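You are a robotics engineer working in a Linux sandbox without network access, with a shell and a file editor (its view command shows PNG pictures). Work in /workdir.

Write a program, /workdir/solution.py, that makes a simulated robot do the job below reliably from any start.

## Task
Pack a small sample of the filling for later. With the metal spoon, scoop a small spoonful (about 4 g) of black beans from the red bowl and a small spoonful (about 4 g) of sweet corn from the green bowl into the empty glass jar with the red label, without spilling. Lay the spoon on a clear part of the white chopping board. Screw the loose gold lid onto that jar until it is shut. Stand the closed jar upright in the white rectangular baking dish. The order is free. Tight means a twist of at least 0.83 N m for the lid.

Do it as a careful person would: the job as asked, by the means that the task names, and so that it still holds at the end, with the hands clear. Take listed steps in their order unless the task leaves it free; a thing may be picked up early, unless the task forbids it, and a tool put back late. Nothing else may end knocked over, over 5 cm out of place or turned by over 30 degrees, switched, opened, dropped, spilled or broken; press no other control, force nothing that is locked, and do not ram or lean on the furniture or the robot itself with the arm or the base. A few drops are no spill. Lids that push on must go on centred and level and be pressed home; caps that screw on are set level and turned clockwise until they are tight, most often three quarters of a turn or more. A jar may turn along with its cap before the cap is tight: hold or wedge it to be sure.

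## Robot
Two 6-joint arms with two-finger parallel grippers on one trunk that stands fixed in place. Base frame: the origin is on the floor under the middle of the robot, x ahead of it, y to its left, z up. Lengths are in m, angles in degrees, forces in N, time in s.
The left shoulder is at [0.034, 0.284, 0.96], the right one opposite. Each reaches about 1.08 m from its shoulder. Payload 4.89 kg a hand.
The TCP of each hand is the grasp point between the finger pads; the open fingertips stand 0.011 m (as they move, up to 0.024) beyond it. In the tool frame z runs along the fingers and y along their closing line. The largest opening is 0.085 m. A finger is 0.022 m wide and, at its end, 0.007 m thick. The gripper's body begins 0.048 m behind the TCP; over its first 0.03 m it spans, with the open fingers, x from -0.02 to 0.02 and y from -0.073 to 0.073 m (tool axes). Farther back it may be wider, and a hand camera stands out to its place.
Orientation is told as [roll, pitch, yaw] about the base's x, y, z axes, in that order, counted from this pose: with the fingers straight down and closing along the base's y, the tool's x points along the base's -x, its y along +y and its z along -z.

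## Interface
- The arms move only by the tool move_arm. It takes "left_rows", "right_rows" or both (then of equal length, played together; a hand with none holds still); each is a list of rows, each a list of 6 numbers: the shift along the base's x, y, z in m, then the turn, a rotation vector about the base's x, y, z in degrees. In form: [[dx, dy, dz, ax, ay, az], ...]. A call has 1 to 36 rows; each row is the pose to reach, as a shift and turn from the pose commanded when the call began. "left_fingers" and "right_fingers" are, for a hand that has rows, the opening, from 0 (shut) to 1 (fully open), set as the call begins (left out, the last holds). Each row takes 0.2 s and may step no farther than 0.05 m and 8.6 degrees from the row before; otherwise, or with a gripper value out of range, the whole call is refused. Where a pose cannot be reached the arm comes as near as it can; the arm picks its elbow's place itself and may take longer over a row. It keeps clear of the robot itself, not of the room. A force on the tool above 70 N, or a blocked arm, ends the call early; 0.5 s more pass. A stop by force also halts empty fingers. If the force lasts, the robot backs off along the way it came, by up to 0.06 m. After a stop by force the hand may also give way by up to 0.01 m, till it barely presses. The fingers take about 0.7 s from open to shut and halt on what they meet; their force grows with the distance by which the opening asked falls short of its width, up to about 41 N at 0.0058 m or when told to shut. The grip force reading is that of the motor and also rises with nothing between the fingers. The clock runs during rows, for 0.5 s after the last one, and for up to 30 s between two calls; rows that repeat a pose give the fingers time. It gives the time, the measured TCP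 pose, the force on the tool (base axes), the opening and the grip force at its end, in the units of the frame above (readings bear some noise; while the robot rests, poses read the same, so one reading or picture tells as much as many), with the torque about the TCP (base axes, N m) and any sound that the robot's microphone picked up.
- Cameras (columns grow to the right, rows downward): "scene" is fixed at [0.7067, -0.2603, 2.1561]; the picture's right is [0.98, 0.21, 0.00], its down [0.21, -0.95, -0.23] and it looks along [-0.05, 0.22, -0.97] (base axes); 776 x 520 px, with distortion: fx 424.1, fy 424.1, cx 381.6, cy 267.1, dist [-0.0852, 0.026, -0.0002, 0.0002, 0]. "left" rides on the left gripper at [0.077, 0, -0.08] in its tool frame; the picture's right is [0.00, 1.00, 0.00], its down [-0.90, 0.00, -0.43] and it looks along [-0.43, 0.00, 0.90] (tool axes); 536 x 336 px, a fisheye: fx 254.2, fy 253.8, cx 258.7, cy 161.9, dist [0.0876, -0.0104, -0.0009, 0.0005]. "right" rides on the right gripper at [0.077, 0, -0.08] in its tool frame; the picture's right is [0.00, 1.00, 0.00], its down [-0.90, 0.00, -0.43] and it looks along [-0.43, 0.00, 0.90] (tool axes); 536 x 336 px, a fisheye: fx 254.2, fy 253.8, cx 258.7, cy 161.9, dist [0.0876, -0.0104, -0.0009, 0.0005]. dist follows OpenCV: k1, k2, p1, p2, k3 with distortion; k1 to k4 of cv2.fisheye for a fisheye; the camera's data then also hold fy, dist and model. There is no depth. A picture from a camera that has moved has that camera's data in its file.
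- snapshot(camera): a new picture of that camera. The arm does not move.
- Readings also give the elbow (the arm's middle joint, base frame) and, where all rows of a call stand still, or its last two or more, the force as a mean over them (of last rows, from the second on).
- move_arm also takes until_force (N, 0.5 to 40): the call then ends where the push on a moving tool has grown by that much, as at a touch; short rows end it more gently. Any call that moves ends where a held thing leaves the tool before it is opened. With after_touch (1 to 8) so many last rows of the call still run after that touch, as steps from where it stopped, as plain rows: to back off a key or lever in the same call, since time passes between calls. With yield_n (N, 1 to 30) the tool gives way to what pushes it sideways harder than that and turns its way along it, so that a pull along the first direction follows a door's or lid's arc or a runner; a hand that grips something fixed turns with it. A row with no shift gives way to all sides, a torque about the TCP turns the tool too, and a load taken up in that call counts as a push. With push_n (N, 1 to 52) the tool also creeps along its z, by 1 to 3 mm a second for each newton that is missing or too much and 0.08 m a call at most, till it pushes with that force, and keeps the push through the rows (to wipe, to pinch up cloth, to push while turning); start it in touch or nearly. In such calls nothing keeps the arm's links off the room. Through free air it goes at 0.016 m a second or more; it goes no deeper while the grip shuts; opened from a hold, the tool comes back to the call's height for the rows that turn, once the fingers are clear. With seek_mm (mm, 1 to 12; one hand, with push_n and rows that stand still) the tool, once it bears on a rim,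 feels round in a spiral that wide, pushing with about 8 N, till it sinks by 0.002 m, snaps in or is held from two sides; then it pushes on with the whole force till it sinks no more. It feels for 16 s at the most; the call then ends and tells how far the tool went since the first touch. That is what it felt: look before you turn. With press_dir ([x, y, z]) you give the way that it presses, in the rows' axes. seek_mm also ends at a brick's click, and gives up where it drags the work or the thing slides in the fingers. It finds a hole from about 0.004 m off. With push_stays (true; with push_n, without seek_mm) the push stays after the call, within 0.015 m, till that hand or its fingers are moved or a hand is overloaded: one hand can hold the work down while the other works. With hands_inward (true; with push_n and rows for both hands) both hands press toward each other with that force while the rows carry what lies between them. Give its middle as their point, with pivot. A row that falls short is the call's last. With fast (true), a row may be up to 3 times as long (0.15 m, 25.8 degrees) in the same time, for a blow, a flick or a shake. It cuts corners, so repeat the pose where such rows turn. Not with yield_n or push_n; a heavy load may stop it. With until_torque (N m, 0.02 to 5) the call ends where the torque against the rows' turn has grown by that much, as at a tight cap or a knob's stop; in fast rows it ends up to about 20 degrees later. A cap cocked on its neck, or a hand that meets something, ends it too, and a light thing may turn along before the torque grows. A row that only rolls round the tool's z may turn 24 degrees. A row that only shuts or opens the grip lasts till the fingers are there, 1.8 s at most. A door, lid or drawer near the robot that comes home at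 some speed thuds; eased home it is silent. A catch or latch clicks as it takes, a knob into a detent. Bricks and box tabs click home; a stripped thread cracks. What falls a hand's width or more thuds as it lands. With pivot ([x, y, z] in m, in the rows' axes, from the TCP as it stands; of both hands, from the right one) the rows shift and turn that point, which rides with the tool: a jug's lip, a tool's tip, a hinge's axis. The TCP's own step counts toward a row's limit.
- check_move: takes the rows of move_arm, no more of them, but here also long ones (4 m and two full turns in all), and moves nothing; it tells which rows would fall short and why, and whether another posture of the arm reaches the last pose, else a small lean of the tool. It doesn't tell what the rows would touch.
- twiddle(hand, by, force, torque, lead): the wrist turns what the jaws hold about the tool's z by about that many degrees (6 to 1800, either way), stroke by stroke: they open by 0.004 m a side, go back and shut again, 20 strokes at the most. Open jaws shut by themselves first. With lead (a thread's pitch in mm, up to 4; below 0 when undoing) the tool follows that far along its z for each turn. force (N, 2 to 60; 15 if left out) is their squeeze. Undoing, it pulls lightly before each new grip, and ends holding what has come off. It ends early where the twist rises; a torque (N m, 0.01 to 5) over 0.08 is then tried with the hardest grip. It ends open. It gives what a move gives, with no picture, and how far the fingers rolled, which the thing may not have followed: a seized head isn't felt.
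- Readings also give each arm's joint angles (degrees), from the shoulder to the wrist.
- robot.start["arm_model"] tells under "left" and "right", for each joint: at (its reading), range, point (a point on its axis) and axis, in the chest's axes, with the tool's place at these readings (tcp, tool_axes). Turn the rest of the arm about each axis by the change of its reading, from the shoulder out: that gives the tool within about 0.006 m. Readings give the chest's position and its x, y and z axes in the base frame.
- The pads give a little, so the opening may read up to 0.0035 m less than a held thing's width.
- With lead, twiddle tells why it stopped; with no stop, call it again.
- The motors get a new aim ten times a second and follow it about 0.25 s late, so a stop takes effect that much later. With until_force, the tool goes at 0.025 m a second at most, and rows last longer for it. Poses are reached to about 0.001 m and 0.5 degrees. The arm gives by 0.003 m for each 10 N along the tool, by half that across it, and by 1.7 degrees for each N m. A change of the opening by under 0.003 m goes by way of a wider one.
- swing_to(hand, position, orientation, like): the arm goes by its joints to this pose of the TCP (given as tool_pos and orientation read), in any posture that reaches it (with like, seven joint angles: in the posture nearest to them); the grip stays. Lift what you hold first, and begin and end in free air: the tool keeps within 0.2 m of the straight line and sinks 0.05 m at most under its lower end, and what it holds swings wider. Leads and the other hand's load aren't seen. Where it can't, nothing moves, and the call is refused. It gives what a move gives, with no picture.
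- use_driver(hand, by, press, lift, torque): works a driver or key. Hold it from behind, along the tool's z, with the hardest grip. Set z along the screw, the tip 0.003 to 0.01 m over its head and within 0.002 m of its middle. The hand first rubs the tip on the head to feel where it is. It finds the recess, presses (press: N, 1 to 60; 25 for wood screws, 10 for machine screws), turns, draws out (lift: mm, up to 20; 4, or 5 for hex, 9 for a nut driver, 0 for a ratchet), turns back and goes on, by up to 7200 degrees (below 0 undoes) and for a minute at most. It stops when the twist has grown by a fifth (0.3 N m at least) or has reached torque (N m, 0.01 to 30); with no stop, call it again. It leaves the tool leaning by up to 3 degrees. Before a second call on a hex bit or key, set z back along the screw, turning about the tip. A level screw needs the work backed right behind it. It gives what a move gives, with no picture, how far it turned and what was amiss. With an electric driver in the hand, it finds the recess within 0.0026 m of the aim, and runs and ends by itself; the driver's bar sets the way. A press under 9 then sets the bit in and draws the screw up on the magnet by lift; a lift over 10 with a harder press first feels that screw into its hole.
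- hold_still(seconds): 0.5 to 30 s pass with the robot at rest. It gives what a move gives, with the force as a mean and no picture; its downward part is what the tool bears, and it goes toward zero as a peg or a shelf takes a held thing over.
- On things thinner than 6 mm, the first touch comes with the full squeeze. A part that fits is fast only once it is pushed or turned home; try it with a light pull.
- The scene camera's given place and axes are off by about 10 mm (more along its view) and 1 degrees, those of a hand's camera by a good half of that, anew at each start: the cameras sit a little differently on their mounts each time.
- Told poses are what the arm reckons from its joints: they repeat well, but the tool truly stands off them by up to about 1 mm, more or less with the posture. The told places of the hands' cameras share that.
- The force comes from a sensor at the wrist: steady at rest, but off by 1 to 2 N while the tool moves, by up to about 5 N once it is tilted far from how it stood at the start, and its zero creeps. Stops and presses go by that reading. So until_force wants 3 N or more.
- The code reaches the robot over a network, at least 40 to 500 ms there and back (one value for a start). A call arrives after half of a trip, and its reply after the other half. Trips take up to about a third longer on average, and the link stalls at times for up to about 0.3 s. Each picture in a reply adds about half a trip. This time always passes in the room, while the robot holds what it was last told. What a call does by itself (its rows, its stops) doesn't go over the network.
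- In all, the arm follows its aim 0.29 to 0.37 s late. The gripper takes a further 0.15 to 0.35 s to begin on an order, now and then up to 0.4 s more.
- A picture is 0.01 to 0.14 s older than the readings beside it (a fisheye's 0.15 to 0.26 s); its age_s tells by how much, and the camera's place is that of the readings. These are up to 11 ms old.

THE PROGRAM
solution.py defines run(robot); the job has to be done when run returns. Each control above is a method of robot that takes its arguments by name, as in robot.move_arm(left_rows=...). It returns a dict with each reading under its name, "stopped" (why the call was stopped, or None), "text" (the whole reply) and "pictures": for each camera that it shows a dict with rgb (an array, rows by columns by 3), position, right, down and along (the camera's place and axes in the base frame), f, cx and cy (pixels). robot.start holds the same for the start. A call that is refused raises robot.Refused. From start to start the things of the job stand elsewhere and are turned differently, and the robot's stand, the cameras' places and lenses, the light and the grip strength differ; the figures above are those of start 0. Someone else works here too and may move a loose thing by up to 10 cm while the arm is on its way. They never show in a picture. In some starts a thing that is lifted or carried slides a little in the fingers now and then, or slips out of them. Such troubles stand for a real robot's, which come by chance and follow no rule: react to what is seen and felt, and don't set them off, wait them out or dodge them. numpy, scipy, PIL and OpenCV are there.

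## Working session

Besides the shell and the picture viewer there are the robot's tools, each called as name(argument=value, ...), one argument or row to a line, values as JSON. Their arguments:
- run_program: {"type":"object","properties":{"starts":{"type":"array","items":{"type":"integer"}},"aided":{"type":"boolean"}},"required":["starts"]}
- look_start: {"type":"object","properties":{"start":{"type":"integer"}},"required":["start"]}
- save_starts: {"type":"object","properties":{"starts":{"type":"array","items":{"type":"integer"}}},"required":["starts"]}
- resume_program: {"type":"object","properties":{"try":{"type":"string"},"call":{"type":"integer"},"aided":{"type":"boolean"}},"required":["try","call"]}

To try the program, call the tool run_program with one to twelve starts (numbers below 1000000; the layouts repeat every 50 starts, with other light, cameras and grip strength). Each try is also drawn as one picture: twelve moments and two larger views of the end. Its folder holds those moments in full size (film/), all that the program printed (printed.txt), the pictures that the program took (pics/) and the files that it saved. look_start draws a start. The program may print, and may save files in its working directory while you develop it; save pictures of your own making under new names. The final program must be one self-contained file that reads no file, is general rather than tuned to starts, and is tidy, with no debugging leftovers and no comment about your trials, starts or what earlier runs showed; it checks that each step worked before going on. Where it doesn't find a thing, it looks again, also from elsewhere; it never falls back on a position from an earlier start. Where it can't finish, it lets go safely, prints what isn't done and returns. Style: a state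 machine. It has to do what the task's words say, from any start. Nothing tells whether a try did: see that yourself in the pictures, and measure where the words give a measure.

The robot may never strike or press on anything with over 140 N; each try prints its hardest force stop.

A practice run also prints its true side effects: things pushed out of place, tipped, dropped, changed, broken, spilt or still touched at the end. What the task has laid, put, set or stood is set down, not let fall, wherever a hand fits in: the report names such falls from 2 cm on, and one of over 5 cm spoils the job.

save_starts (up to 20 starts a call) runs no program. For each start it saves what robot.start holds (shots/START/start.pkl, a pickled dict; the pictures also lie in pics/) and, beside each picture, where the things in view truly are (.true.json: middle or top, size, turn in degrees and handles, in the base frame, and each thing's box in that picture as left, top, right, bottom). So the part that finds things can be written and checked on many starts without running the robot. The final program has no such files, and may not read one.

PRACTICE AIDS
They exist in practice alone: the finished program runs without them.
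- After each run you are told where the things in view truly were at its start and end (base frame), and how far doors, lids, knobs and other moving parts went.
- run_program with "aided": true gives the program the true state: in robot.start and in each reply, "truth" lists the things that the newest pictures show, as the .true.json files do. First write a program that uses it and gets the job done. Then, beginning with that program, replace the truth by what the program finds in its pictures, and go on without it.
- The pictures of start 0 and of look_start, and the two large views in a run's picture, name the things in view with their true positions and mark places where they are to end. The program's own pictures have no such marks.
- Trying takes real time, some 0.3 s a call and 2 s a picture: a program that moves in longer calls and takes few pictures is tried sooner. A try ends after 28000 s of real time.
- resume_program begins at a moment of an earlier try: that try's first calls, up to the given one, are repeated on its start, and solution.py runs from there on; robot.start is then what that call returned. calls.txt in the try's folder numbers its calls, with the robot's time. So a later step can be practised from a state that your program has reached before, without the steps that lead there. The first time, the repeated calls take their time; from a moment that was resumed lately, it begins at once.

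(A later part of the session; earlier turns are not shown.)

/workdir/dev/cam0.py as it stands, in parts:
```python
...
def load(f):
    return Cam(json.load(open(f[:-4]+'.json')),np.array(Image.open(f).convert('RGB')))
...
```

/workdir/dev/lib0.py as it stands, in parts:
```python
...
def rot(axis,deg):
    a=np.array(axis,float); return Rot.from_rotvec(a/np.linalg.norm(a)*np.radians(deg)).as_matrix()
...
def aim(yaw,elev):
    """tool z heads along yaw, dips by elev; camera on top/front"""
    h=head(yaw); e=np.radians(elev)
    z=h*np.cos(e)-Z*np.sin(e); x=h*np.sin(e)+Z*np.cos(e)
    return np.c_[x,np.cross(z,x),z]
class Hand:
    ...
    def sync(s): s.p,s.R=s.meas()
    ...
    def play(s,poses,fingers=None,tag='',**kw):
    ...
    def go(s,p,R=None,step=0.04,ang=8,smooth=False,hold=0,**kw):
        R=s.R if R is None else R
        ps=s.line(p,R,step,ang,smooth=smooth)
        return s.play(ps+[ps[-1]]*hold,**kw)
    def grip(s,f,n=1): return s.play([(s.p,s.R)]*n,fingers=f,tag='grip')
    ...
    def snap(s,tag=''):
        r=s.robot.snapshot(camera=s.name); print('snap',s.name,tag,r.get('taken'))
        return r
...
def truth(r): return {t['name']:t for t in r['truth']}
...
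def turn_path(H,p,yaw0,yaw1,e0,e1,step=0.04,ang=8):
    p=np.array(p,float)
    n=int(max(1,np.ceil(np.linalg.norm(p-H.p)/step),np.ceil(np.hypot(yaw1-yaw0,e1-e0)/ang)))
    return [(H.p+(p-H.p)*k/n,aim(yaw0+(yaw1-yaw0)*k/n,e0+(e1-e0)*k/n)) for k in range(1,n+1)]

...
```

```bash
cd /workdir; cat dev/off.py; cat dev/kin.py; cat dev/lib0.py; cat dev/sc.py; cat dev/e6.py
```

```text
"""offline helpers"""
import glob, json, os, sys, time, pickle
from PIL import Image
for _f in sorted(glob.glob('/workdir/dev/parts/*.py')): exec(compile(open(_f).read(),_f,'exec'))
np.set_printoptions(suppress=True,precision=4,linewidth=200)
def loadv(f,gap=0.085,err=np.zeros(6)):
    d=json.load(open(f[:-4]+'.json')); d['rgb']=np.array(Image.open(f).convert('RGB'))
    v=View(d,'left' if 'left' in os.path.basename(f) else 'right',gap,err); v.file=f; return v
def plane(v,o,ex,ey,w,h,res):
    a,b=np.meshgrid((np.arange(w)-w/2)*res,(np.arange(h)-h/2)*res)
    return v.sample(np.array(o)+a[...,None]*np.array(ex)+b[...,None]*np.array(ey))[0].astype(np.uint8)
from cam0 import grid
def save(im,f='/tmp/a.png'): Image.fromarray(np.clip(im,0,255).astype(np.uint8)).save(f)
def tile(ims,cols):
    h=max(i.shape[0] for i in ims);w=max(i.shape[1] for i in ims)
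    out=np.zeros((h*((len(ims)+cols-1)//cols),w*cols,3),np.uint8)
    for k,i in enumerate(ims):
        if i.ndim==2: i=np.dstack([i]*3)
        out[(k//cols)*h:(k//cols)*h+i.shape[0],(k%cols)*w:(k%cols)*w+i.shape[1]]=np.clip(i,0,255)
    return out
import numpy as np
def ik(side,P,R,flip=False):
    s=1 if side=='left' else -1
    P=np.asarray(P,float).reshape(-1,3); R=np.asarray(R,float).reshape(-1,3,3)
    B=np.array([0.06,0.42*s,0.96]); Z=np.array([0,0,1.])
    z=R[:,:,2]; x=R[:,:,0]
    W=P-0.2421*z; d=W-B
    rho=np.hypot(d[:,0],d[:,1])
    psi=np.arctan2(d[:,1],d[:,0])+s*np.arcsin(np.clip(0.134/rho,-1,1))
    u=np.c_[np.cos(psi),np.sin(psi),0*psi]; n=np.c_[-np.sin(psi),np.cos(psi),0*psi]
    a=np.cross(z,n); a/=np.linalg.norm(a,axis=1,keepdims=True)+1e-9
    q6=np.arccos(np.clip(-s*(z*n).sum(1),-1,1))
    if flip: a=-a; q6=-q6
    C=W-0.1*a+s*0.134*n
    r=((C-B)*u).sum(1); h=C[:,2]-B[2]
    c4=(r*r+h*h-0.425**2-0.392**2)/(2*0.425*0.392)
    q4=np.arccos(np.clip(c4,-1,1))
    q2=np.arctan2(r,h)-np.arctan2(0.392*np.sin(q4),0.425+0.392*np.cos(q4))
    phi=np.arctan2(-a[:,2],(a*u).sum(1))
    q5=np.degrees(q2+q4-phi); q5=(q5+76.5)%360-76.5
    q7=np.arctan2((np.cross(-a,x)*(-s*z)).sum(1),(-a*x).sum(1))
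    q=np.c_[np.degrees(-s*psi),np.degrees(q2),0*psi,np.degrees(q4),q5,np.degrees(q6),np.degrees(q7)]
    return q,0.817-np.hypot(r,h),W,C
import numpy as np, time, pickle, cv2
from scipy.spatial.transform import Rotation as Rot, Slerp
R0=np.diag([-1.,1,-1])
Z=np.array([0,0,1.])
def rpy2R(o): return Rot.from_euler('xyz',o,degrees=True).as_matrix()@R0
def rot(axis,deg):
    a=np.array(axis,float); return Rot.from_rotvec(a/np.linalg.norm(a)*np.radians(deg)).as_matrix()
def head(deg): return np.array([np.cos(np.radians(deg)),np.sin(np.radians(deg)),0.])
def aim(yaw,elev):
    """tool z heads along yaw, dips by elev; camera on top/front"""
    h=head(yaw); e=np.radians(elev)
    z=h*np.cos(e)-Z*np.sin(e); x=h*np.sin(e)+Z*np.cos(e)
    return np.c_[x,np.cross(z,x),z]
class Hand:
    def __init__(s,robot,name):
        s.robot=robot; s.name=name; s.r=robot.start
        s.sync()
    def meas(s): return np.array(s.r[s.name+'_tool_pos']),rpy2R(s.r[s.name+'_orientation'])
    def sync(s): s.p,s.R=s.meas()
    def brief(s,tag=''):
        r=s.r;n=s.name
        st=r['stopped']
        print(f"[{r['t']:.1f}] {n[0].upper()} {tag} pos {r[n+'_tool_pos']} err {np.round((np.array(r[n+'_tool_pos'])-s.p)*1000,1)} F {r.get(n+'_mean force') or r[n+'_force']} T {r[n+'_ft_torque']} gap {r[n+'_finger_gap']} q {[round(x) for x in r[n+'_joint angles']]}", st or '', {k:v for k,v in r.items() if k not in KNOWN and not k.startswith('left_') and not k.startswith('right_') and 'allow' not in k and 'stopped' not in k} or '')
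    def play(s,poses,fingers=None,tag='',**kw):
        if not kw.get('fast'):
            out=[];p0,Rp=s.p,s.R
            for p,R in poses:
                out+=s.line(p,R,0.049,8.5,p0,Rp); p0,Rp=p,R
            poses=out
        for i in range(0,len(poses),36):
            ch=poses[i:i+36]
            rows=[[float(x) for x in np.r_[p-s.p,Rot.from_matrix(R@s.R.T).as_rotvec(degrees=True)]] for p,R in ch]
            a={s.name+'_rows':rows}
            if fingers is not None: a[s.name+'_fingers']=float(fingers)
            t=time.time()
            s.r=s.robot.move_arm(**a,**kw)
            s.p,s.R=ch[-1]
            s.brief(tag+' real %.1f'%(time.time()-t))
            if s.r['stopped']:
                s.sync(); break
        return s.r
    def line(s,p,R,step=0.04,ang=8,p0=None,Rs=None,smooth=False):
        p=np.array(p,float); p0=s.p if p0 is None else p0; Rs=s.R if Rs is None else Rs
        rv=Rot.from_matrix(R@Rs.T).as_rotvec(); d=p-p0
        n=int(max(1,np.ceil(np.linalg.norm(d)/step*(1.6 if smooth else 1)),np.ceil(np.degrees(np.linalg.norm(rv))/ang*(1.6 if smooth else 1))))
        u=np.arange(1,n+1)/n
        if smooth: u=(1-np.cos(np.pi*u))/2
        return [(p0+d*k,Rot.from_rotvec(rv*k).as_matrix()@Rs) for k in u]
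    def go(s,p,R=None,step=0.04,ang=8,smooth=False,hold=0,**kw):
        R=s.R if R is None else R
        ps=s.line(p,R,step,ang,smooth=smooth)
        return s.play(ps+[ps[-1]]*hold,**kw)
    def grip(s,f,n=1): return s.play([(s.p,s.R)]*n,fingers=f,tag='grip')
    def swing(s,p,R,like=None):
        o=Rot.from_matrix(R@R0.T).as_euler('xyz',degrees=True)
        kw={} if like is None else {'like':[float(x) for x in like]}
        s.r=s.robot.swing_to(hand=s.name,position=[float(x) for x in p],orientation=[float(x) for x in o],**kw)
        s.p,s.R=np.array(p,float),R; s.brief('swing')
    def snap(s,tag=''):
        r=s.robot.snapshot(camera=s.name); print('snap',s.name,tag,r.get('taken'))
        return r
KNOWN={'t','stopped','text','truth','pictures','chest position','chest axes'}
def truth(r): return {t['name']:t for t in r['truth']}
def look_pose(target,yaw,elev,dist):
    """pose whose camera axis heads along yaw/elev at target from dist; camera on top"""
    R=aim(yaw,elev-25.5)
    al=R@np.array([-0.43,0,0.903])
    return np.array(target)-al*dist-R@np.array([0.077,0,-0.08]),R

def turn_path(H,p,yaw0,yaw1,e0,e1,step=0.04,ang=8):
    p=np.array(p,float)
    n=int(max(1,np.ceil(np.linalg.norm(p-H.p)/step),np.ceil(np.hypot(yaw1-yaw0,e1-e0)/ang)))
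    return [(H.p+(p-H.p)*k/n,aim(yaw0+(yaw1-yaw0)*k/n,e0+(e1-e0)*k/n)) for k in range(1,n+1)]

def both(L,Rr,pl,pr,**kw):
    n=max(len(pl),len(pr)); pl=pl+[pl[-1]]*(n+1-len(pl)); pr=pr+[pr[-1]]*(n+1-len(pr))
    a={H.name+'_rows':[[float(x) for x in np.r_[p-H.p,Rot.from_matrix(R@H.R.T).as_rotvec(degrees=True)]] for p,R in ps] for H,ps in ((L,pl),(Rr,pr))}
    r=L.robot.move_arm(**a,**kw)
    for H,ps in ((L,pl),(Rr,pr)):
        H.r=r; H.p,H.R=ps[-1]; H.brief()
    return r
def survey(L,Rr):
    yl=yr=180; el=er=90
    for (pl,y1,e1),(pr,y2,e2) in ((((0.56,0.40,1.24),180,90),((0.56,-0.18,1.24),180,90)),(((0.62,0.42,1.18),270,60),((0.62,-0.25,1.18),90,60)),(((0.80,0.33,1.22),285,55),((0.80,-0.33,1.22),75,55))):
        both(L,Rr,turn_path(L,pl,yl,y1,el,e1),turn_path(Rr,pr,yr,y2,er,e2))
        yl,el,yr,er=y1,e1,y2,e2
        L.snap(); Rr.snap()
    return yl,el,yr,er
# spoon frame: origin at the tip, x toward tip, z up (resting attitude)
UNDER=np.array([(0,0),(-0.005,-0.006),(-0.015,-0.011),(-0.029,-0.014),(-0.045,-0.012),(-0.055,-0.006),(-0.061,0.0),(-0.07,0.002),(-0.0945,-0.0015),(-0.145,-0.010),(-0.175,-0.014),(-0.189,-0.013)])
def srot(yaw,pitch,roll=0): return rot(Z,yaw)@rot([0,1,0],pitch)@rot([1,0,0],roll)
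def min_pitch(u,z,ru,rz,margin=0.003):
    for p in np.arange(-10,89,0.25):
        c,s=np.cos(np.radians(p)),np.sin(np.radians(p))
        U=u+UNDER[:,0]*c+UNDER[:,1]*s; H=z-UNDER[:,0]*s+UNDER[:,1]*c
        if U[-1]>ru or np.interp(ru,U[::-1],H[::-1])>=rz+margin/c: return p
    return 89
class Spoon:
    def __init__(s,H,tip,Rs):
        p,R=H.meas(); s.H=H; s.t=R.T@(tip-p); s.Q=R.T@Rs
    def pose(s,tip,yaw,pitch,roll=0):
        R=srot(yaw,pitch,roll)@s.Q.T
        return np.array(tip)-R@s.t,R
    def path(s,keys,step=0.004,ang=3):
        out=[]
        for a,b in zip(keys[:-1],keys[1:]):
            a=np.array(a,float);b=np.array(b,float)
            n=int(max(1,np.ceil(np.linalg.norm((b-a)[:3])/step),np.ceil(np.abs(b-a)[3:].max()/ang)))
            for k in range(1,n+1):
                v=a+(b-a)*k/n; out.append(s.pose(v[:3],*v[3:]))
        return out
    def travel(s,a,b,step=0.03,ang=6):
        a=np.array(a,float);b=np.array(b,float)
        n=int(max(2,np.ceil(1.6*np.linalg.norm((b-a)[:3])/step),np.ceil(1.6*np.abs(b-a)[3:].max()/ang)))
        out=[]
        for k in range(1,n+1):
            v=a+(b-a)*(1-np.cos(np.pi*k/n))/2; out.append(s.pose(v[:3],*v[3:]))
        return out
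def scoop_keys(c,yaw,rin,rim,level,depth,wall):
    h=head(yaw); K=[]
    def key(u,z,p=None):
        if p is None: p=min_pitch(u,z,-rin,rim)
        K.append([*(c[:2]+h[:2]*u),z,yaw,p])
    zb=level-depth
    p0=max(52,min_pitch(-0.005,zb,-rin,rim))
    key(-0.018,level+0.015,p0); key(-0.005,zb,p0)
    for u,z in ((0.01,zb),(0.022,zb),(wall-0.012,zb+depth*0.25),(wall-0.005,zb+depth*0.6),(wall-0.002,level),(wall,level+0.012),(wall,level+0.024),(wall,rim+0.002)):
        key(u,z)
    key(wall-0.005,rim+0.02,0)
    return K
def keys2(c,yaw,rin,rim,level,depth,wall,lift):
    h=head(yaw); K=[]
    def key(u,z,p): K.append([*(c[:2]+h[:2]*u),z,yaw,max(p,min_pitch(u,z,-rin,rim))])
    zb=level-depth
    key(-0.016,level+0.012,56); key(-0.003,zb,56); key(0.012,zb,lift+3); key(wall-0.022,zb,lift)
    key(wall-0.016,level,lift); key(wall-0.016,level+0.018,lift)
    key(0.03,rim+0.01,22); key(0.025,1.03,12)
    return K
def run(robot):
    L=Hand(robot,'left'); Rr=Hand(robot,'right')
    S=Spoon(Rr,np.array([0.6,0.251+0.0945,1.1435+0.014]),srot(90,0))
    cur=[0.6,0.3455,1.1575,90,0]
    ly=180; le=90
    for c,yaw,rin,rim,level,wall,lifts in ((np.array([0.533,0.121]),80,0.0585,0.984,0.949,0.05,(42,42,48,48,45,45)),(np.array([0.582,-0.114]),75,0.052,0.982,0.947,0.044,(42,42,48,48,45,45))):
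        h=head(yaw)
        insp=keys2(c,yaw,rin,rim,level,0.015,wall,45)[-1]
        Rr.play(S.travel(cur,[*insp[:2],1.12,yaw,12],0.045,8)+S.travel([*insp[:2],1.12,yaw,12],insp)); cur=insp
        p,R=look_pose([*(c+h[:2]*0.0),1.03],yaw+180,72,0.15)
        L.play(turn_path(L,p+[0,0,0.03],ly,yaw+180,le,72-25.5)+[(p,R)]*2); ly=yaw+180; le=72-25.5
        L.snap('empty'); Rr.snap('empty')
        for k,lift in enumerate(lifts):
            K=keys2(c,yaw,rin,rim,level,0.015,wall,lift)
            down=[cur,[*(c+h[:2]*0.01),0.985,yaw,30]]
            if k: down+=[[*(c+h[:2]*0.0),0.968,yaw,70]]
            Rr.play(S.path(down+[K[0]],0.015,7.5))
            Rr.play(S.path(K,0.007,5)); L.snap(str(lift)); Rr.snap(); cur=insp
        L.go(L.p+[0,0.1,0.15])
        if rin>0.055:
            j=np.array([0.613,-0.234]); y2=75; h2=head(y2); P=[]
            a=[*(j+h2[:2]*0.012),1.095,y2,15]
            up=[*cur[:2],1.10,yaw,15]
            Rr.play(S.travel(cur,up,0.02)+S.travel(up,a,0.025)); Rr.snap('at jar')
            P=[a]
            for z,pit in ((1.074,25),(1.063,38),(1.055,50),(1.05,62),(1.05,72)):
                u=0.012 if pit<45 else 0.008
                P.append([*(j+h2[:2]*u),z,y2,pit]); print(pit,min_pitch(u,z,-0.023,1.068))
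            Rr.play(S.path(P,0.005,4)); Rr.snap('poured')
            b=[*j,1.09,y2,60]
            Rr.play(S.path([P[-1],b],0.015,5))
            R=srot(y2,30,0)@S.Q.T; R=rot(h2,20)@R
            Rr.go(np.array([*j,1.22])-R@np.array([0.077,0,-0.08]),R,hold=2); Rr.snap('in jar')
            cur=[*(j+h2[:2]*0.12),1.13,y2,15]
            Rr.go(*S.pose(cur[:3],*cur[3:]))
```

```bash
cd /workdir; ls runs/009_start17/pics | grep png | tr '\n' ' '; cat runs/009_start17/calls.txt | head -40; cat shots/17/pics/*scene*.true.json | head -c 5000
```

```text
042_left.png 043_right.png 048_left.png 049_right.png 053_left.png 054_right.png 058_left.png 059_right.png 063_left.png 064_right.png 068_left.png 069_right.png 073_left.png 074_right.png 078_right.png 080_right.png 084_right.png 089_left.png 090_right.png 094_left.png 095_right.png 099_left.png 100_right.png 104_left.png 105_right.png 109_left.png 110_right.png 114_left.png 115_right.png 118_left.png 119_right.png 1 3.7 s move_arm
2 5.1 s move_arm
3 6.6 s move_arm
4 8.1 s move_arm
5 12.3 s move_arm
6 12.3 s snapshot
7 14.9 s move_arm
8 17.8 s move_arm
9 17.9 s snapshot
10 19.5 s move_arm
11 19.6 s snapshot
12 22.1 s move_arm
13 27.6 s move_arm
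14 31.1 s move_arm
15 31.2 s snapshot
16 32.9 s move_arm
17 33.0 s snapshot
18 35.2 s move_arm
19 35.3 s snapshot
20 37.3 s move_arm
21 38.6 s move_arm
22 40.0 s move_arm
23 40.0 s snapshot
24 43.2 s move_arm
25 43.3 s snapshot
26 46.3 s move_arm
27 48.2 s move_arm
28 48.3 s snapshot
29 50.9 s move_arm
30 54.2 s move_arm
31 57.8 s move_arm
32 57.8 s snapshot
33 58.0 s snapshot
34 60.4 s move_arm
35 66.5 s move_arm
36 66.6 s snapshot
37 66.7 s snapshot
38 69.9 s move_arm
39 76.0 s move_arm
40 76.1 s snapshot
{"time_s": 0.0, "things": [{"name": "spoon", "centre": [0.555, 0.416, 0.919], "size": [0.189, 0.039, 0.018], "yaw": -65.0, "tilt": 0, "foot_top_z": [0.91, 0.928], "handles": [[0.544, 0.44, 0.918]], "box": [495, 169, 548, 217]}, {"name": "bean bowl", "centre": [0.533, 0.121, 0.947], "size": [0.124, 0.124, 0.074], "yaw": -75.0, "tilt": 0, "foot_top_z": [0.91, 0.984], "box": [388, 183, 439, 234]}, {"name": "sauce jar", "centre": [0.613, -0.234, 0.989], "size": [0.076, 0.076, 0.158], "yaw": 4.0, "tilt": 0, "foot_top_z": [0.91, 1.068], "box": [261, 259, 301, 294]}, {"name": "corn bowl", "centre": [0.582, -0.114, 0.946], "size": [0.112, 0.112, 0.072], "yaw": 96.0, "tilt": 0, "foot_top_z": [0.91, 0.982], "box": [303, 229, 348, 275]}, {"name": "chopping board", "top": [0.86, -0.27, 0.919], "size": [0.33, 0.25], "yaw": -88.0}, {"name": "dish", "top": [0.821, 0.186, 0.916], "size": [0.236, 0.166], "yaw": -19.0}, {"name": "lid", "centre": [0.5, -0.3, 0.917], "size": [0.061, 0.06, 0.014], "yaw": -90.0, "tilt": 0, "foot_top_z": [0.91, 0.924], "box": [240, 232, 264, 256]}]}
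```

View /workdir/runs/009_start17/pics/084_right.png

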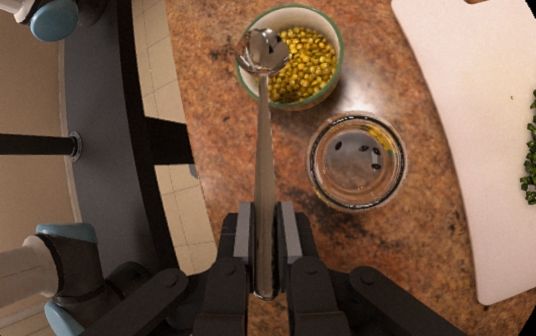

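```bash
cd /workdir; cat dev/mont.py dev/crop.py; ls runs/008_start13/pics runs/002_start3/pics | tr '\n' ' '; python3 dev/mont.py /tmp/a.png 3 1 runs/008_start13/pics/*_left.png runs/008_start13/pics/*_right.png; python3 - <<'E'
import json,glob
for s in range(20):
    t={x['name']:x for x in json.load(open(glob.glob(f'/workdir/shots/{s}/pics/*scene*.true.json')[0]))['things']}
    print(s,' '.join(f"{k}:{(v.get('centre') or v.get('top'))[:2]}"+(f"/{v['yaw']:.0f}" if k in('spoon','dish','chopping board') else '') for k,v in sorted(t.items())))
E
```

```text
#!/usr/bin/env python3
"""mont.py out.png cols scale files..."""
import sys
from PIL import Image, ImageDraw
import os
out,cols,scale=sys.argv[1],int(sys.argv[2]),float(sys.argv[3])
fs=sys.argv[4:]
ims=[Image.open(f).convert('RGB') for f in fs]
w=int(max(i.width for i in ims)*scale); h=int(max(i.height for i in ims)*scale)
rows=(len(ims)+cols-1)//cols
W=Image.new('RGB',(w*cols,h*rows))
for k,(f,i) in enumerate(zip(fs,ims)):
    j=i.resize((int(i.width*scale),int(i.height*scale)),Image.LANCZOS)
    d=ImageDraw.Draw(j); parts=f.split('/')
    lab=os.path.basename(f)
    for p in parts:
        if '_start' in p: lab=p+' '+lab
    d.rectangle([0,0,6*len(lab)+4,11],fill=(0,0,0)); d.text((2,0),lab,fill=(255,255,0))
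    W.paste(j,((k%cols)*w,(k//cols)*h))
W.save(out)
import sys,os
from PIL import Image, ImageDraw
out,cols,scale,g=sys.argv[1],int(sys.argv[2]),float(sys.argv[3]),float(sys.argv[4]); box=[int(x) for x in sys.argv[5].split(',')]; fs=sys.argv[6:]
w=int((box[2]-box[0])*scale);h=int((box[3]-box[1])*scale)
W=Image.new('RGB',(w*cols,h*((len(fs)+cols-1)//cols)))
for k,f in enumerate(fs):
    j=Image.open(f).convert('RGB').crop(box).resize((w,h),Image.LANCZOS).point(lambda v:255*(v/255)**g)
    ImageDraw.Draw(j).text((2,0),os.path.basename(f),fill=(255,255,0)); W.paste(j,((k%cols)*w,(k//cols)*h))
W.save(out)
runs/002_start3/pics: 000_left.json 000_left.png 000_right.json 000_right.png 000_scene.json 000_scene.png 002_left.json 002_left.png 004_left.json 004_left.png 008_left.json 008_left.png 010_left.json 010_left.png 014_right.json 014_right.png 016_left.json 016_left.png 019_left.json 019_left.png 024_right.json 024_right.png 026_right.json 026_right.png 031_right.json 031_right.png 033_right.json 033_right.png  runs/008_start13/pics: 000_left.json 000_left.png 000_right.json 000_right.png 000_scene.json 000_scene.png 002_left.json 002_left.png 003_right.json 003_right.png 006_left.json 006_left.png 007_right.json 007_right.png 009_left.json 009_left.png 010_right.json 010_right.png 015_right.json 015_right.png 018_right.json 018_right.png 020_right.json 020_right.png 025_right.json 025_right.png 0 bean bowl:[0.582, 0.153] chopping board:[0.96, -0.27]/-88 corn bowl:[0.667, -0.171] dish:[0.941, 0.169]/78 sauce jar:[0.566, 0.024] spoon:[0.528, 0.421]/85
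1 bean bowl:[0.672, 0.132] chopping board:[0.96, -0.27]/-88 corn bowl:[0.708, -0.234] dish:[0.97, 0.233]/-141 lid:[0.6, -0.3] sauce jar:[0.664, -0.024] spoon:[0.633, 0.449]/-125
2 bean bowl:[0.499, 0.377] chopping board:[0.91, -0.22]/-88 corn bowl:[0.658, -0.103] dish:[0.904, 0.23]/169 lid:[0.55, -0.25] sauce jar:[0.636, 0.082] spoon:[0.518, 0.526]/-25
3 bean bowl:[0.551, 0.199] chopping board:[0.91, -0.27]/-88 corn bowl:[0.674, -0.201] dish:[0.944, 0.211]/-158 lid:[0.55, -0.3] sauce jar:[0.576, 0.054] spoon:[0.573, 0.405]/3
4 bean bowl:[0.463, 0.24] chopping board:[0.86, -0.22]/-88 corn bowl:[0.629, -0.149] dish:[0.886, 0.254]/-52 lid:[0.5, -0.25] sauce jar:[0.576, 0.081] spoon:[0.576, 0.582]/123
5 bean bowl:[0.512, 0.343] chopping board:[0.91, -0.27]/-88 corn bowl:[0.557, -0.143] dish:[0.931, 0.178]/-80 sauce jar:[0.702, 0.042] spoon:[0.637, 0.455]/77
6 bean bowl:[0.63, 0.125] chopping board:[0.91, -0.22]/-88 corn bowl:[0.625, -0.083] dish:[0.924, 0.213]/-152 lid:[0.55, -0.25] sauce jar:[0.478, 0.172] spoon:[0.49, 0.508]/-98
7 bean bowl:[0.668, 0.109] chopping board:[0.96, -0.27]/-88 corn bowl:[0.715, -0.345] dish:[0.968, 0.171]/-116 lid:[0.6, -0.3] sauce jar:[0.537, -0.19] spoon:[0.618, 0.378]/171
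8 bean bowl:[0.476, 0.431] chopping board:[0.86, -0.22]/-88 corn bowl:[0.596, -0.052] dish:[0.86, 0.218]/163 lid:[0.5, -0.25] sauce jar:[0.438, -0.142] spoon:[0.612, 0.396]/83
9 bean bowl:[0.66, 0.162] chopping board:[0.91, -0.22]/-88 corn bowl:[0.62, -0.062] dish:[0.926, 0.265]/-65 lid:[0.55, -0.25] sauce jar:[0.507, 0.096] spoon:[0.626, 0.415]/-90
10 bean bowl:[0.595, 0.359] chopping board:[0.96, -0.27]/-88 corn bowl:[0.697, -0.122] dish:[0.949, 0.213]/66 lid:[0.6, -0.3] sauce jar:[0.646, 0.152] spoon:[0.657, 0.524]/-5
11 bean bowl:[0.659, 0.207] chopping board:[0.96, -0.27]/-88 corn bowl:[0.639, -0.13] dish:[0.998, 0.133]/3 lid:[0.6, -0.3] sauce jar:[0.683, 0.027] spoon:[0.549, 0.475]/108
12 bean bowl:[0.629, 0.311] chopping board:[0.91, -0.27]/-88 corn bowl:[0.648, -0.135] dish:[0.825, 0.285]/-90 lid:[0.55, -0.3] sauce jar:[0.554, 0.035] spoon:[0.554, 0.508]/-72
13 bean bowl:[0.683, 0.143] chopping board:[0.96, -0.32]/-88 corn bowl:[0.678, -0.24] dish:[0.89, 0.174]/-87 sauce jar:[0.614, -0.008] spoon:[0.638, 0.454]/85
14 bean bowl:[0.688, 0.215] chopping board:[0.96, -0.27]/-88 corn bowl:[0.731, -0.292] dish:[0.978, 0.208]/-10 lid:[0.6, -0.3] sauce jar:[0.651, -0.151] spoon:[0.609, 0.36]/155
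15 bean bowl:[0.596, 0.196] chopping board:[0.91, -0.27]/-88 corn bowl:[0.599, -0.112] dish:[0.95, 0.144]/-152 lid:[0.55, -0.3] sauce jar:[0.516, 0.043] spoon:[0.541, 0.529]/106
16 bean bowl:[0.575, 0.284] chopping board:[0.96, -0.32]/-88 corn bowl:[0.559, -0.177] dish:[0.939, 0.179]/-93 lid:[0.6, -0.35] sauce jar:[0.749, -0.057] spoon:[0.707, 0.315]/-89
17 bean bowl:[0.533, 0.121] chopping board:[0.86, -0.27]/-88 corn bowl:[0.582, -0.114] dish:[0.821, 0.186]/-19 lid:[0.5, -0.3] sauce jar:[0.613, -0.234] spoon:[0.555, 0.416]/-65
18 bean bowl:[0.537, 0.319] chopping board:[0.91, -0.22]/-88 corn bowl:[0.568, -0.092] dish:[0.875, 0.242]/-176 lid:[0.55, -0.25] sauce jar:[0.664, 0.045] spoon:[0.562, 0.578]/-108
19 bean bowl:[0.582, 0.128] chopping board:[0.96, -0.27]/-88 corn bowl:[0.728, -0.184] dish:[0.947, 0.182]/78 lid:[0.6, -0.3] sauce jar:[0.73, 0.046] spoon:[0.699, 0.349]/108
```

View /tmp/a.png

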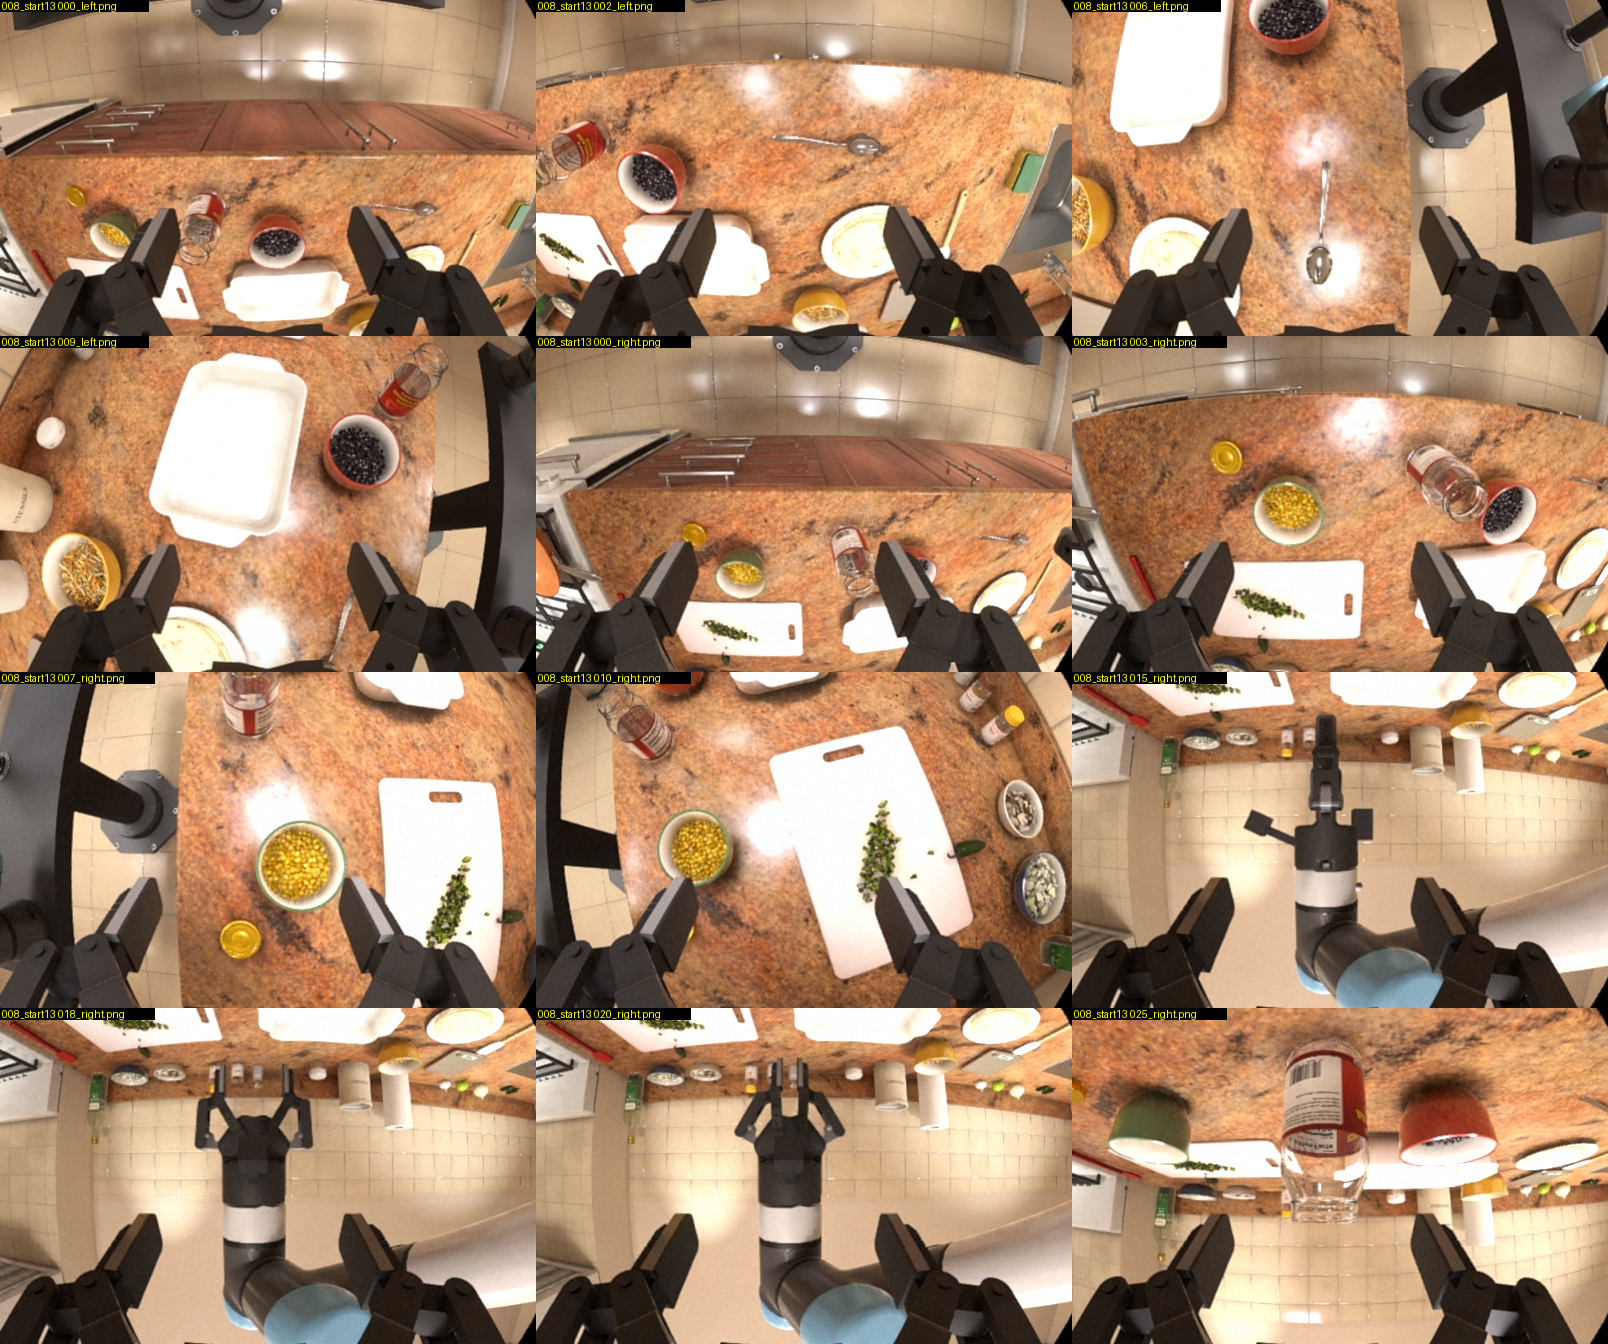

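```bash
cd /workdir; cat > dev/e7.py <<'E'
def brief_truth(r,names=('lid','sauce jar')):
    for t in r.get('truth',[]):
        if t['name'] in names: print('   ',{k:v for k,v in t.items() if k not in('box','size')})
def run(robot):
    L=Hand(robot,'left'); Rr=Hand(robot,'right')
    T=truth(robot.start)
    jar=np.array(T['sauce jar']['centre']); lid=np.array(T['lid']['centre'])
    # right: lid
    y0=-40
    Rr.play(turn_path(Rr,[lid[0],lid[1],1.05],180,180,90,90))
    brief_truth(Rr.snap())
    Rr.go([lid[0],lid[1],0.9325],smooth=True); Rr.snap()
    Rr.grip(0.0,2); Rr.snap()
    Rr.go([lid[0],lid[1],1.13],smooth=True); brief_truth(Rr.snap())
    # left: side grip, camera below
    yaw=-10; dip=20
    R=aim(yaw,dip)@rot([0,0,1],180)
    z=R[:,2]
    g=np.array([jar[0],jar[1],0.998])-0.004*z
    L.go(g-0.1*z+[0,0,0.1],R,hold=1)
    L.go(g-0.08*z,smooth=True); brief_truth(L.snap())
    L.go(g,smooth=True,step=0.02); L.snap()
    L.grip(0.0,2); brief_truth(L.snap())
    Rr.play(turn_path(Rr,[jar[0],jar[1],1.12],180,180,90,90))
    Rr.snap(); L.snap()
    Rr.go([jar[0],jar[1],1.095],smooth=True); Rr.snap(); brief_truth(L.snap())
    Rr.go([jar[0],jar[1],1.065],step=0.003,until_force=5); brief_truth(Rr.snap()); L.snap()
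    print(Rr.r['text'])
    for k in range(6):
        R1=rot(Z,-24)@Rr.R
        ps=[(Rr.p,rot(Z,-8*i)@Rr.R) for i in range(1,4)]
        Rr.play(ps,push_n=6,until_torque=1.1)
        print(Rr.r['text'][:900])
        Rr.sync()
        brief_truth(Rr.snap()) if k%2 else None
    r=robot.twiddle(hand='right',by=720,force=40,torque=1.1,lead=3)
    print(r['text']); Rr.r=r; Rr.sync(); brief_truth(Rr.snap()); L.snap()
    Rr.go(Rr.p+[0,0,0.08]); brief_truth(Rr.snap()); L.snap()
    L.grip(1,2); L.go(L.p-0.08*z); brief_truth(L.snap())
E
cat dev/lib0.py dev/e7.py > solution.py
```

```text
(no output)
```

run_program(
  starts=[3],
  aided=true,
)

```text
start 3: the program ran to its end; ended at 67 s after 42 calls; force stops 0; side effects: none; picture: runs/010_start3/film.png
truly, at the start (base frame, m): spoon middle [0.573, 0.405, 0.919], turned 3.0 degrees; bean bowl middle [0.551, 0.199, 0.947], turned 18.0 degrees; sauce jar middle [0.576, 0.054, 0.989], turned 47.0 degrees; corn bowl middle [0.674, -0.201, 0.946], turned 29.0 degrees; chopping board top [0.91, -0.27, 0.919], turned -88.0 degrees; dish top [0.944, 0.211, 0.916], turned -158.0 degrees; lid middle [0.55, -0.3, 0.917], turned -90.0 degrees
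truly, at the end (base frame, m): spoon middle [0.573, 0.405, 0.919], turned 3.0 degrees; bean bowl middle [0.551, 0.199, 0.947], turned 18.0 degrees; sauce jar middle [0.576, 0.053, 0.989], turned 46.0 degrees; corn bowl middle [0.674, -0.201, 0.946], turned 29.0 degrees; chopping board top [0.91, -0.27, 0.919], turned -88.0 degrees; dish top [0.944, 0.211, 0.916], turned -158.0 degrees; lid middle [0.576, 0.053, 1.065], turned -18.0 degrees
truly, parts that move: top drawer unit drawer slides from 0 (shut) to 475 (open) mm: 0 at the start, 0 to 0 on the way, 0 at the end; second drawer unit drawer slides from 0 (shut) to 475 (open) mm: 0 at the start, 0 to 0 on the way, 0 at the end
.3, 175.4]
right_elbow: [0.2229, -0.312, 1.337]
right joints allow a turn about the tool's z of: [0.0, -350.0]
chest position: [-0.0002, 0.0, 0.96]
chest axes: [[1.0, 0.0, 0.0001], [0.0, 1.0, 0.0], [-0.0001, 0.0, 1.0]]
snap right  
    {'name': 'sauce jar', 'centre': [0.576, 0.053, 0.989], 'yaw': 46.0, 'tilt': 0, 'foot_top_z': [0.91, 1.068]}
    {'name': 'lid', 'centre': [0.576, 0.053, 1.066], 'yaw': 126.0, 'tilt': 0, 'foot_top_z': [1.059, 1.073]}
t: 61.7
left_tool_pos: [0.5724, 0.0546, 0.9997]
left_orientation: [0.2, -70.0, -10.3]
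left_force: [-1.1, -2.6, 0.2]
left_mean force: [-1.01, -3.11, 0.35]
left_ft_torque: [0.17, 0.07, 0.36]
left_finger_gap: 0.0751
left_finger_force: 47.5
left_joint angles: [30.5, 27.5, 0.0, 124.9, 221.2, 109.2, 7.2]
left_elbow: [0.226, 0.3142, 1.337]
right_tool_pos: [0.5763, 0.0529, 1.0808]
right_orientation: [0.2, 0.5, -55.8]
right_force: [0.0, 0.0, 0.0]
right_mean force: [-0.06, 0.0, -0.03]
right_ft_torque: [0.01, 0.0, 0.0]
right_finger_gap: 0.0757
right_finger_force: 0.0
right_joint angles: [31.3, 27.2, 0.0, 65.1, 92.5, 89.5, 87.1]
right_elbow: [0.2218, -0.3129, 1.3382]
chest position: [-0.0001, 0.0, 0.96]
chest axes: [[1.0, 0.0, 0.0], [0.0, 1.0, 0.0], [0.0, 0.0, 1.0]]
fingers rolled: 109.0
strokes: 3
stopped: the twist at the wrist rose to the torque asked for
snap right  
    {'name': 'sauce jar', 'centre': [0.576, 0.053, 0.989], 'yaw': 46.0, 'tilt': 0, 'foot_top_z': [0.91, 1.068]}
    {'name': 'lid', 'centre': [0.576, 0.053, 1.065], 'yaw': -18.0, 'tilt': 0, 'foot_top_z': [1.058, 1.072]}
snap left  
[63.6] R  real 2.8 pos [0.5761, 0.0528, 1.1604] err [-0.2 -0.1 -0.4] F [0.0, -0.4, -0.1] T [0.06, 0.01, 0.0] gap 0.0757 q [31, 28, 0, 52, 80, 90, 87]  
snap right  
    {'name': 'sauce jar', 'centre': [0.576, 0.053, 0.989], 'yaw': 46.0, 'tilt': 0, 'foot_top_z': [0.91, 1.068]}
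    {'name': 'lid', 'centre': [0.576, 0.053, 1.065], 'yaw': -18.0, 'tilt': 0, 'foot_top_z': [1.058, 1.072]}
snap left  
[65.7] L grip real 2.3 pos [0.5724, 0.0546, 0.9997] err [ 0.1 -0.1  0.3] F [-0.84, -2.39, 0.34] T [0.2, 0.1, 0.31] gap 0.0852 q [30, 28, 0, 125, 221, 109, 7]  
[66.8] L  real 1.6 pos [0.4982, 0.0675, 1.0269] err [-0.1 -0.2  0.2] F [-0.1, -2.6, 0.6] T [0.22, 0.13, 0.37] gap 0.0852 q [35, 18, 0, 134, 220, 113, 9]  
snap left  
    {'name': 'sauce jar', 'centre': [0.576, 0.053, 0.989], 'yaw': 46.0, 'tilt': 0, 'foot_top_z': [0.91, 1.068]}
    {'name': 'lid', 'centre': [0.576, 0.053, 1.065], 'yaw': -18.0, 'tilt': 0, 'foot_top_z': [1.058, 1.072]}
```

```bash
cd /workdir; grep -v '^left_\|^right_\|^chest\|^t:' runs/010_start3/printed.txt | cut -c1-330; python3 dev/mont.py /tmp/a.png 4 0.75 runs/010_start3/pics/0[0-9][1-9]_*.png runs/010_start3/pics/0[1-9]0_*.png
```

```text
[2.5] R  real 2.6 pos [0.5495, -0.3004, 1.0501] err [-0.5 -0.4  0.1] F [0.4, -0.2, 0.5] T [0.01, 0.07, 0.01] gap 0.0852 q [-2, 1, 0, 103, 104, 90, -2]  
snap right  
    {'name': 'sauce jar', 'centre': [0.576, 0.054, 0.989], 'yaw': 47.0, 'tilt': 0, 'foot_top_z': [0.91, 1.068]}
    {'name': 'lid', 'centre': [0.55, -0.3, 0.917], 'yaw': -90.0, 'tilt': 0, 'foot_top_z': [0.91, 0.924]}
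[4.5] R  real 2.2 pos [0.5502, -0.2998, 0.9324] err [ 0.2  0.2 -0.1] F [0.1, -0.5, 0.3] T [0.08, 0.02, 0.02] gap 0.0852 q [-2, 7, 0, 115, 122, 90, -2]  
snap right  
[7.2] R grip real 3.4 pos [0.5502, -0.2998, 0.9326] err [0.2 0.2 0.1] F [0.14, -1.01, 0.05] T [0.14, 0.06, 0.01] gap 0.0609 q [-2, 7, 0, 115, 122, 90, -2]  
snap right  
[9.8] R  real 4.2 pos [0.5497, -0.3001, 1.1297] err [-0.3 -0.1 -0.3] F [0.0, -0.4, -0.2] T [0.05, 0.0, -0.01] gap 0.0609 q [-2, -1, 0, 93, 92, 90, -2]  
snap right  
    {'name': 'sauce jar', 'centre': [0.576, 0.054, 0.989], 'yaw': 47.0, 'tilt': 0, 'foot_top_z': [0.91, 1.068]}
    {'name': 'lid', 'centre': [0.55, -0.3, 1.115], 'yaw': -90.0, 'tilt': 0, 'foot_top_z': [1.107, 1.122]}
[12.8] L  real 4.6 pos [0.4795, 0.0709, 1.1335] err [-0.3 -0.1 -0.1] F [-0.8, -1.9, 0.9] T [0.21, 0.14, 0.29] gap 0.0852 q [36, 1, 0, 130, 200, 114, 9]  
[14.6] L  real 3.9 pos [0.4979, 0.0675, 1.027] err [-0.4 -0.2  0.3] F [-0.9, -2.4, 0.7] T [0.22, 0.11, 0.38] gap 0.0852 q [35, 18, 0, 134, 220, 113, 9]  
snap left  
    {'name': 'sauce jar', 'centre': [0.576, 0.054, 0.989], 'yaw': 47.0, 'tilt': 0, 'foot_top_z': [0.91, 1.068]}
    {'name': 'lid', 'centre': [0.55, -0.3, 1.115], 'yaw': -90.0, 'tilt': 0, 'foot_top_z': [1.107, 1.122]}
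[17.0] L  real 4.2 pos [0.5725, 0.0542, 0.9997] err [ 0.2 -0.5  0.3] F [-1.2, -2.2, 0.7] T [0.2, 0.1, 0.35] gap 0.0852 q [31, 28, 0, 125, 221, 109, 7]  
snap left  
[19.6] L grip real 4.5 pos [0.5723, 0.0545, 0.9998] err [ 0.  -0.2  0.4] F [-1.1, -2.27, 0.97] T [0.21, 0.11, 0.41] gap 0.0751 q [30, 28, 0, 125, 221, 109, 7]  
snap left  
    {'name': 'sauce jar', 'centre': [0.576, 0.053, 0.989], 'yaw': 46.0, 'tilt': 0, 'foot_top_z': [0.91, 1.068]}
    {'name': 'lid', 'centre': [0.55, -0.3, 1.115], 'yaw': -90.0, 'tilt': 0, 'foot_top_z': [1.107, 1.122]}
[22.4] R  real 6.4 pos [0.576, 0.0539, 1.1196] err [ 0.  -0.1 -0.4] F [-0.2, 0.0, -0.3] T [0.01, -0.04, 0.01] gap 0.0609 q [32, 28, 0, 59, 86, 90, 32]  
snap right  
snap left  
[24.1] R  real 2.9 pos [0.5761, 0.0541, 1.0951] err [0.1 0.1 0.1] F [0.4, -0.1, -0.1] T [0.0, 0.06, 0.03] gap 0.0609 q [32, 27, 0, 63, 90, 90, 32]  
snap right  
snap left  
    {'name': 'sauce jar', 'centre': [0.576, 0.053, 0.989], 'yaw': 46.0, 'tilt': 0, 'foot_top_z': [0.91, 1.068]}
    {'name': 'lid', 'centre': [0.576, 0.054, 1.079], 'yaw': -90.0, 'tilt': 0, 'foot_top_z': [1.072, 1.087]}
[26.1] R  real 3.4 pos [0.5764, 0.054, 1.09] err [ 0.4  0.  25. ] F [-0.1, -0.2, 0.2] T [0.04, -0.01, 0.01] gap 0.0609 q [32, 27, 0, 63, 91, 90, 32] stopped in row 4 (right hand): the force on the tool changed by as much as was asked; the commanded pose now lies on the row's line, as far along as the tool got 
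snap right  
    {'name': 'sauce jar', 'centre': [0.576, 0.053, 0.989], 'yaw': 46.0, 'tilt': 0, 'foot_top_z': [0.91, 1.068]}
    {'name': 'lid', 'centre': [0.576, 0.054, 1.075], 'yaw': -90.0, 'tilt': 0, 'foot_top_z': [1.068, 1.082]}
snap left  
right joints allow a turn about the tool's z of: [140.0, -200.0]
stopped in row 4 (right hand): the force on the tool changed by as much as was asked; the commanded pose now lies on the row's line, as far along as the tool got
[27.9] R  real 3.4 pos [0.5763, 0.0539, 1.0834] err [-0.1 -0.1 -6.6] F [-1.4, -3.0, -3.0] T [0.52, -0.35, 0.08] gap 0.0609 q [31, 27, 0, 64, 92, 90, 55]  
right joints allow a turn about the tool's z of: [120.0, -230.0]
[29.3] R  real 3.6 pos [0.5763, 0.0537, 1.0827] err [ 0.  -0.2 -0.7] F [0.4, -2.0, 7.7] T [0.14, -0.03, 0.07] gap 0.0609 q [32, 27, 0, 65, 92, 90, 79]  
right joints allow a turn about the tool's z of: [90.0, -250.0]
snap right  
    {'name': 'sauce jar', 'centre': [0.576, 0.053, 0.989], 'yaw': 46.0, 'tilt': 0, 'foot_top_z': [0.91, 1.068]}
    {'name': 'lid', 'centre': [0.576, 0.054, 1.067], 'yaw': -138.0, 'tilt': 0, 'foot_top_z': [1.06, 1.075]}
[31.0] R  real 3.7 pos [0.5761, 0.0538, 1.0824] err [-0.2  0.1 -0.3] F [0.6, -2.3, 4.8] T [0.01, 0.03, 0.06] gap 0.0609 q [32, 27, 0, 65, 93, 90, 104]  
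right joints allow a turn about the tool's z of: [70.0, -270.0]
[32.3] R  real 3.6 pos [0.5766, 0.0536, 1.082] err [ 0.5 -0.2 -0.4] F [0.3, -2.1, 4.4] T [0.06, -0.08, 0.03] gap 0.0609 q [32, 27, 0, 65, 92, 90, 127]  
right joints allow a turn about the tool's z of: [40.0, -300.0]
snap right  
    {'name': 'sauce jar', 'centre': [0.576, 0.053, 0.989], 'yaw': 46.0, 'tilt': 0, 'foot_top_z': [0.91, 1.068]}
    {'name': 'lid', 'centre': [0.576, 0.053, 1.067], 'yaw': 174.0, 'tilt': 0, 'foot_top_z': [1.06, 1.074]}
[33.9] R  real 3.8 pos [0.5766, 0.0537, 1.0817] err [ 0.   0.1 -0.3] F [1.4, -2.0, 5.1] T [-0.16, -0.13, 0.07] gap 0.0609 q [32, 27, 0, 65, 92, 90, 152]  
right joints allow a turn about the tool's z of: [20.0, -320.0]
[35.3] R  real 3.5 pos [0.5767, 0.0535, 1.0815] err [ 0.1 -0.2 -0.2] F [1.1, -1.9, 5.3] T [-0.16, -0.17, 0.08] gap 0.0609 q [32, 27, 0, 65, 92, 90, 175]  
right joints allow a turn about the tool's z of: [0.0, -350.0]
snap right  
    {'name': 'sauce jar', 'centre': [0.576, 0.053, 0.989], 'yaw': 46.0, 'tilt': 0, 'foot_top_z': [0.91, 1.068]}
    {'name': 'lid', 'centre': [0.576, 0.053, 1.066], 'yaw': 126.0, 'tilt': 0, 'foot_top_z': [1.059, 1.073]}
fingers rolled: 109.0
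strokes: 3
stopped: the twist at the wrist rose to the torque asked for
snap right  
    {'name': 'sauce jar', 'centre': [0.576, 0.053, 0.989], 'yaw': 46.0, 'tilt': 0, 'foot_top_z': [0.91, 1.068]}
    {'name': 'lid', 'centre': [0.576, 0.053, 1.065], 'yaw': -18.0, 'tilt': 0, 'foot_top_z': [1.058, 1.072]}
snap left  
[63.6] R  real 2.8 pos [0.5761, 0.0528, 1.1604] err [-0.2 -0.1 -0.4] F [0.0, -0.4, -0.1] T [0.06, 0.01, 0.0] gap 0.0757 q [31, 28, 0, 52, 80, 90, 87]  
snap right  
    {'name': 'sauce jar', 'centre': [0.576, 0.053, 0.989], 'yaw': 46.0, 'tilt': 0, 'foot_top_z': [0.91, 1.068]}
    {'name': 'lid', 'centre': [0.576, 0.053, 1.065], 'yaw': -18.0, 'tilt': 0, 'foot_top_z': [1.058, 1.072]}
snap left  
[65.7] L grip real 2.3 pos [0.5724, 0.0546, 0.9997] err [ 0.1 -0.1  0.3] F [-0.84, -2.39, 0.34] T [0.2, 0.1, 0.31] gap 0.0852 q [30, 28, 0, 125, 221, 109, 7]  
[66.8] L  real 1.6 pos [0.4982, 0.0675, 1.0269] err [-0.1 -0.2  0.2] F [-0.1, -2.6, 0.6] T [0.22, 0.13, 0.37] gap 0.0852 q [35, 18, 0, 134, 220, 113, 9]  
snap left  
    {'name': 'sauce jar', 'centre': [0.576, 0.053, 0.989], 'yaw': 46.0, 'tilt': 0, 'foot_top_z': [0.91, 1.068]}
    {'name': 'lid', 'centre': [0.576, 0.053, 1.065], 'yaw': -18.0, 'tilt': 0, 'foot_top_z': [1.058, 1.072]}
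```

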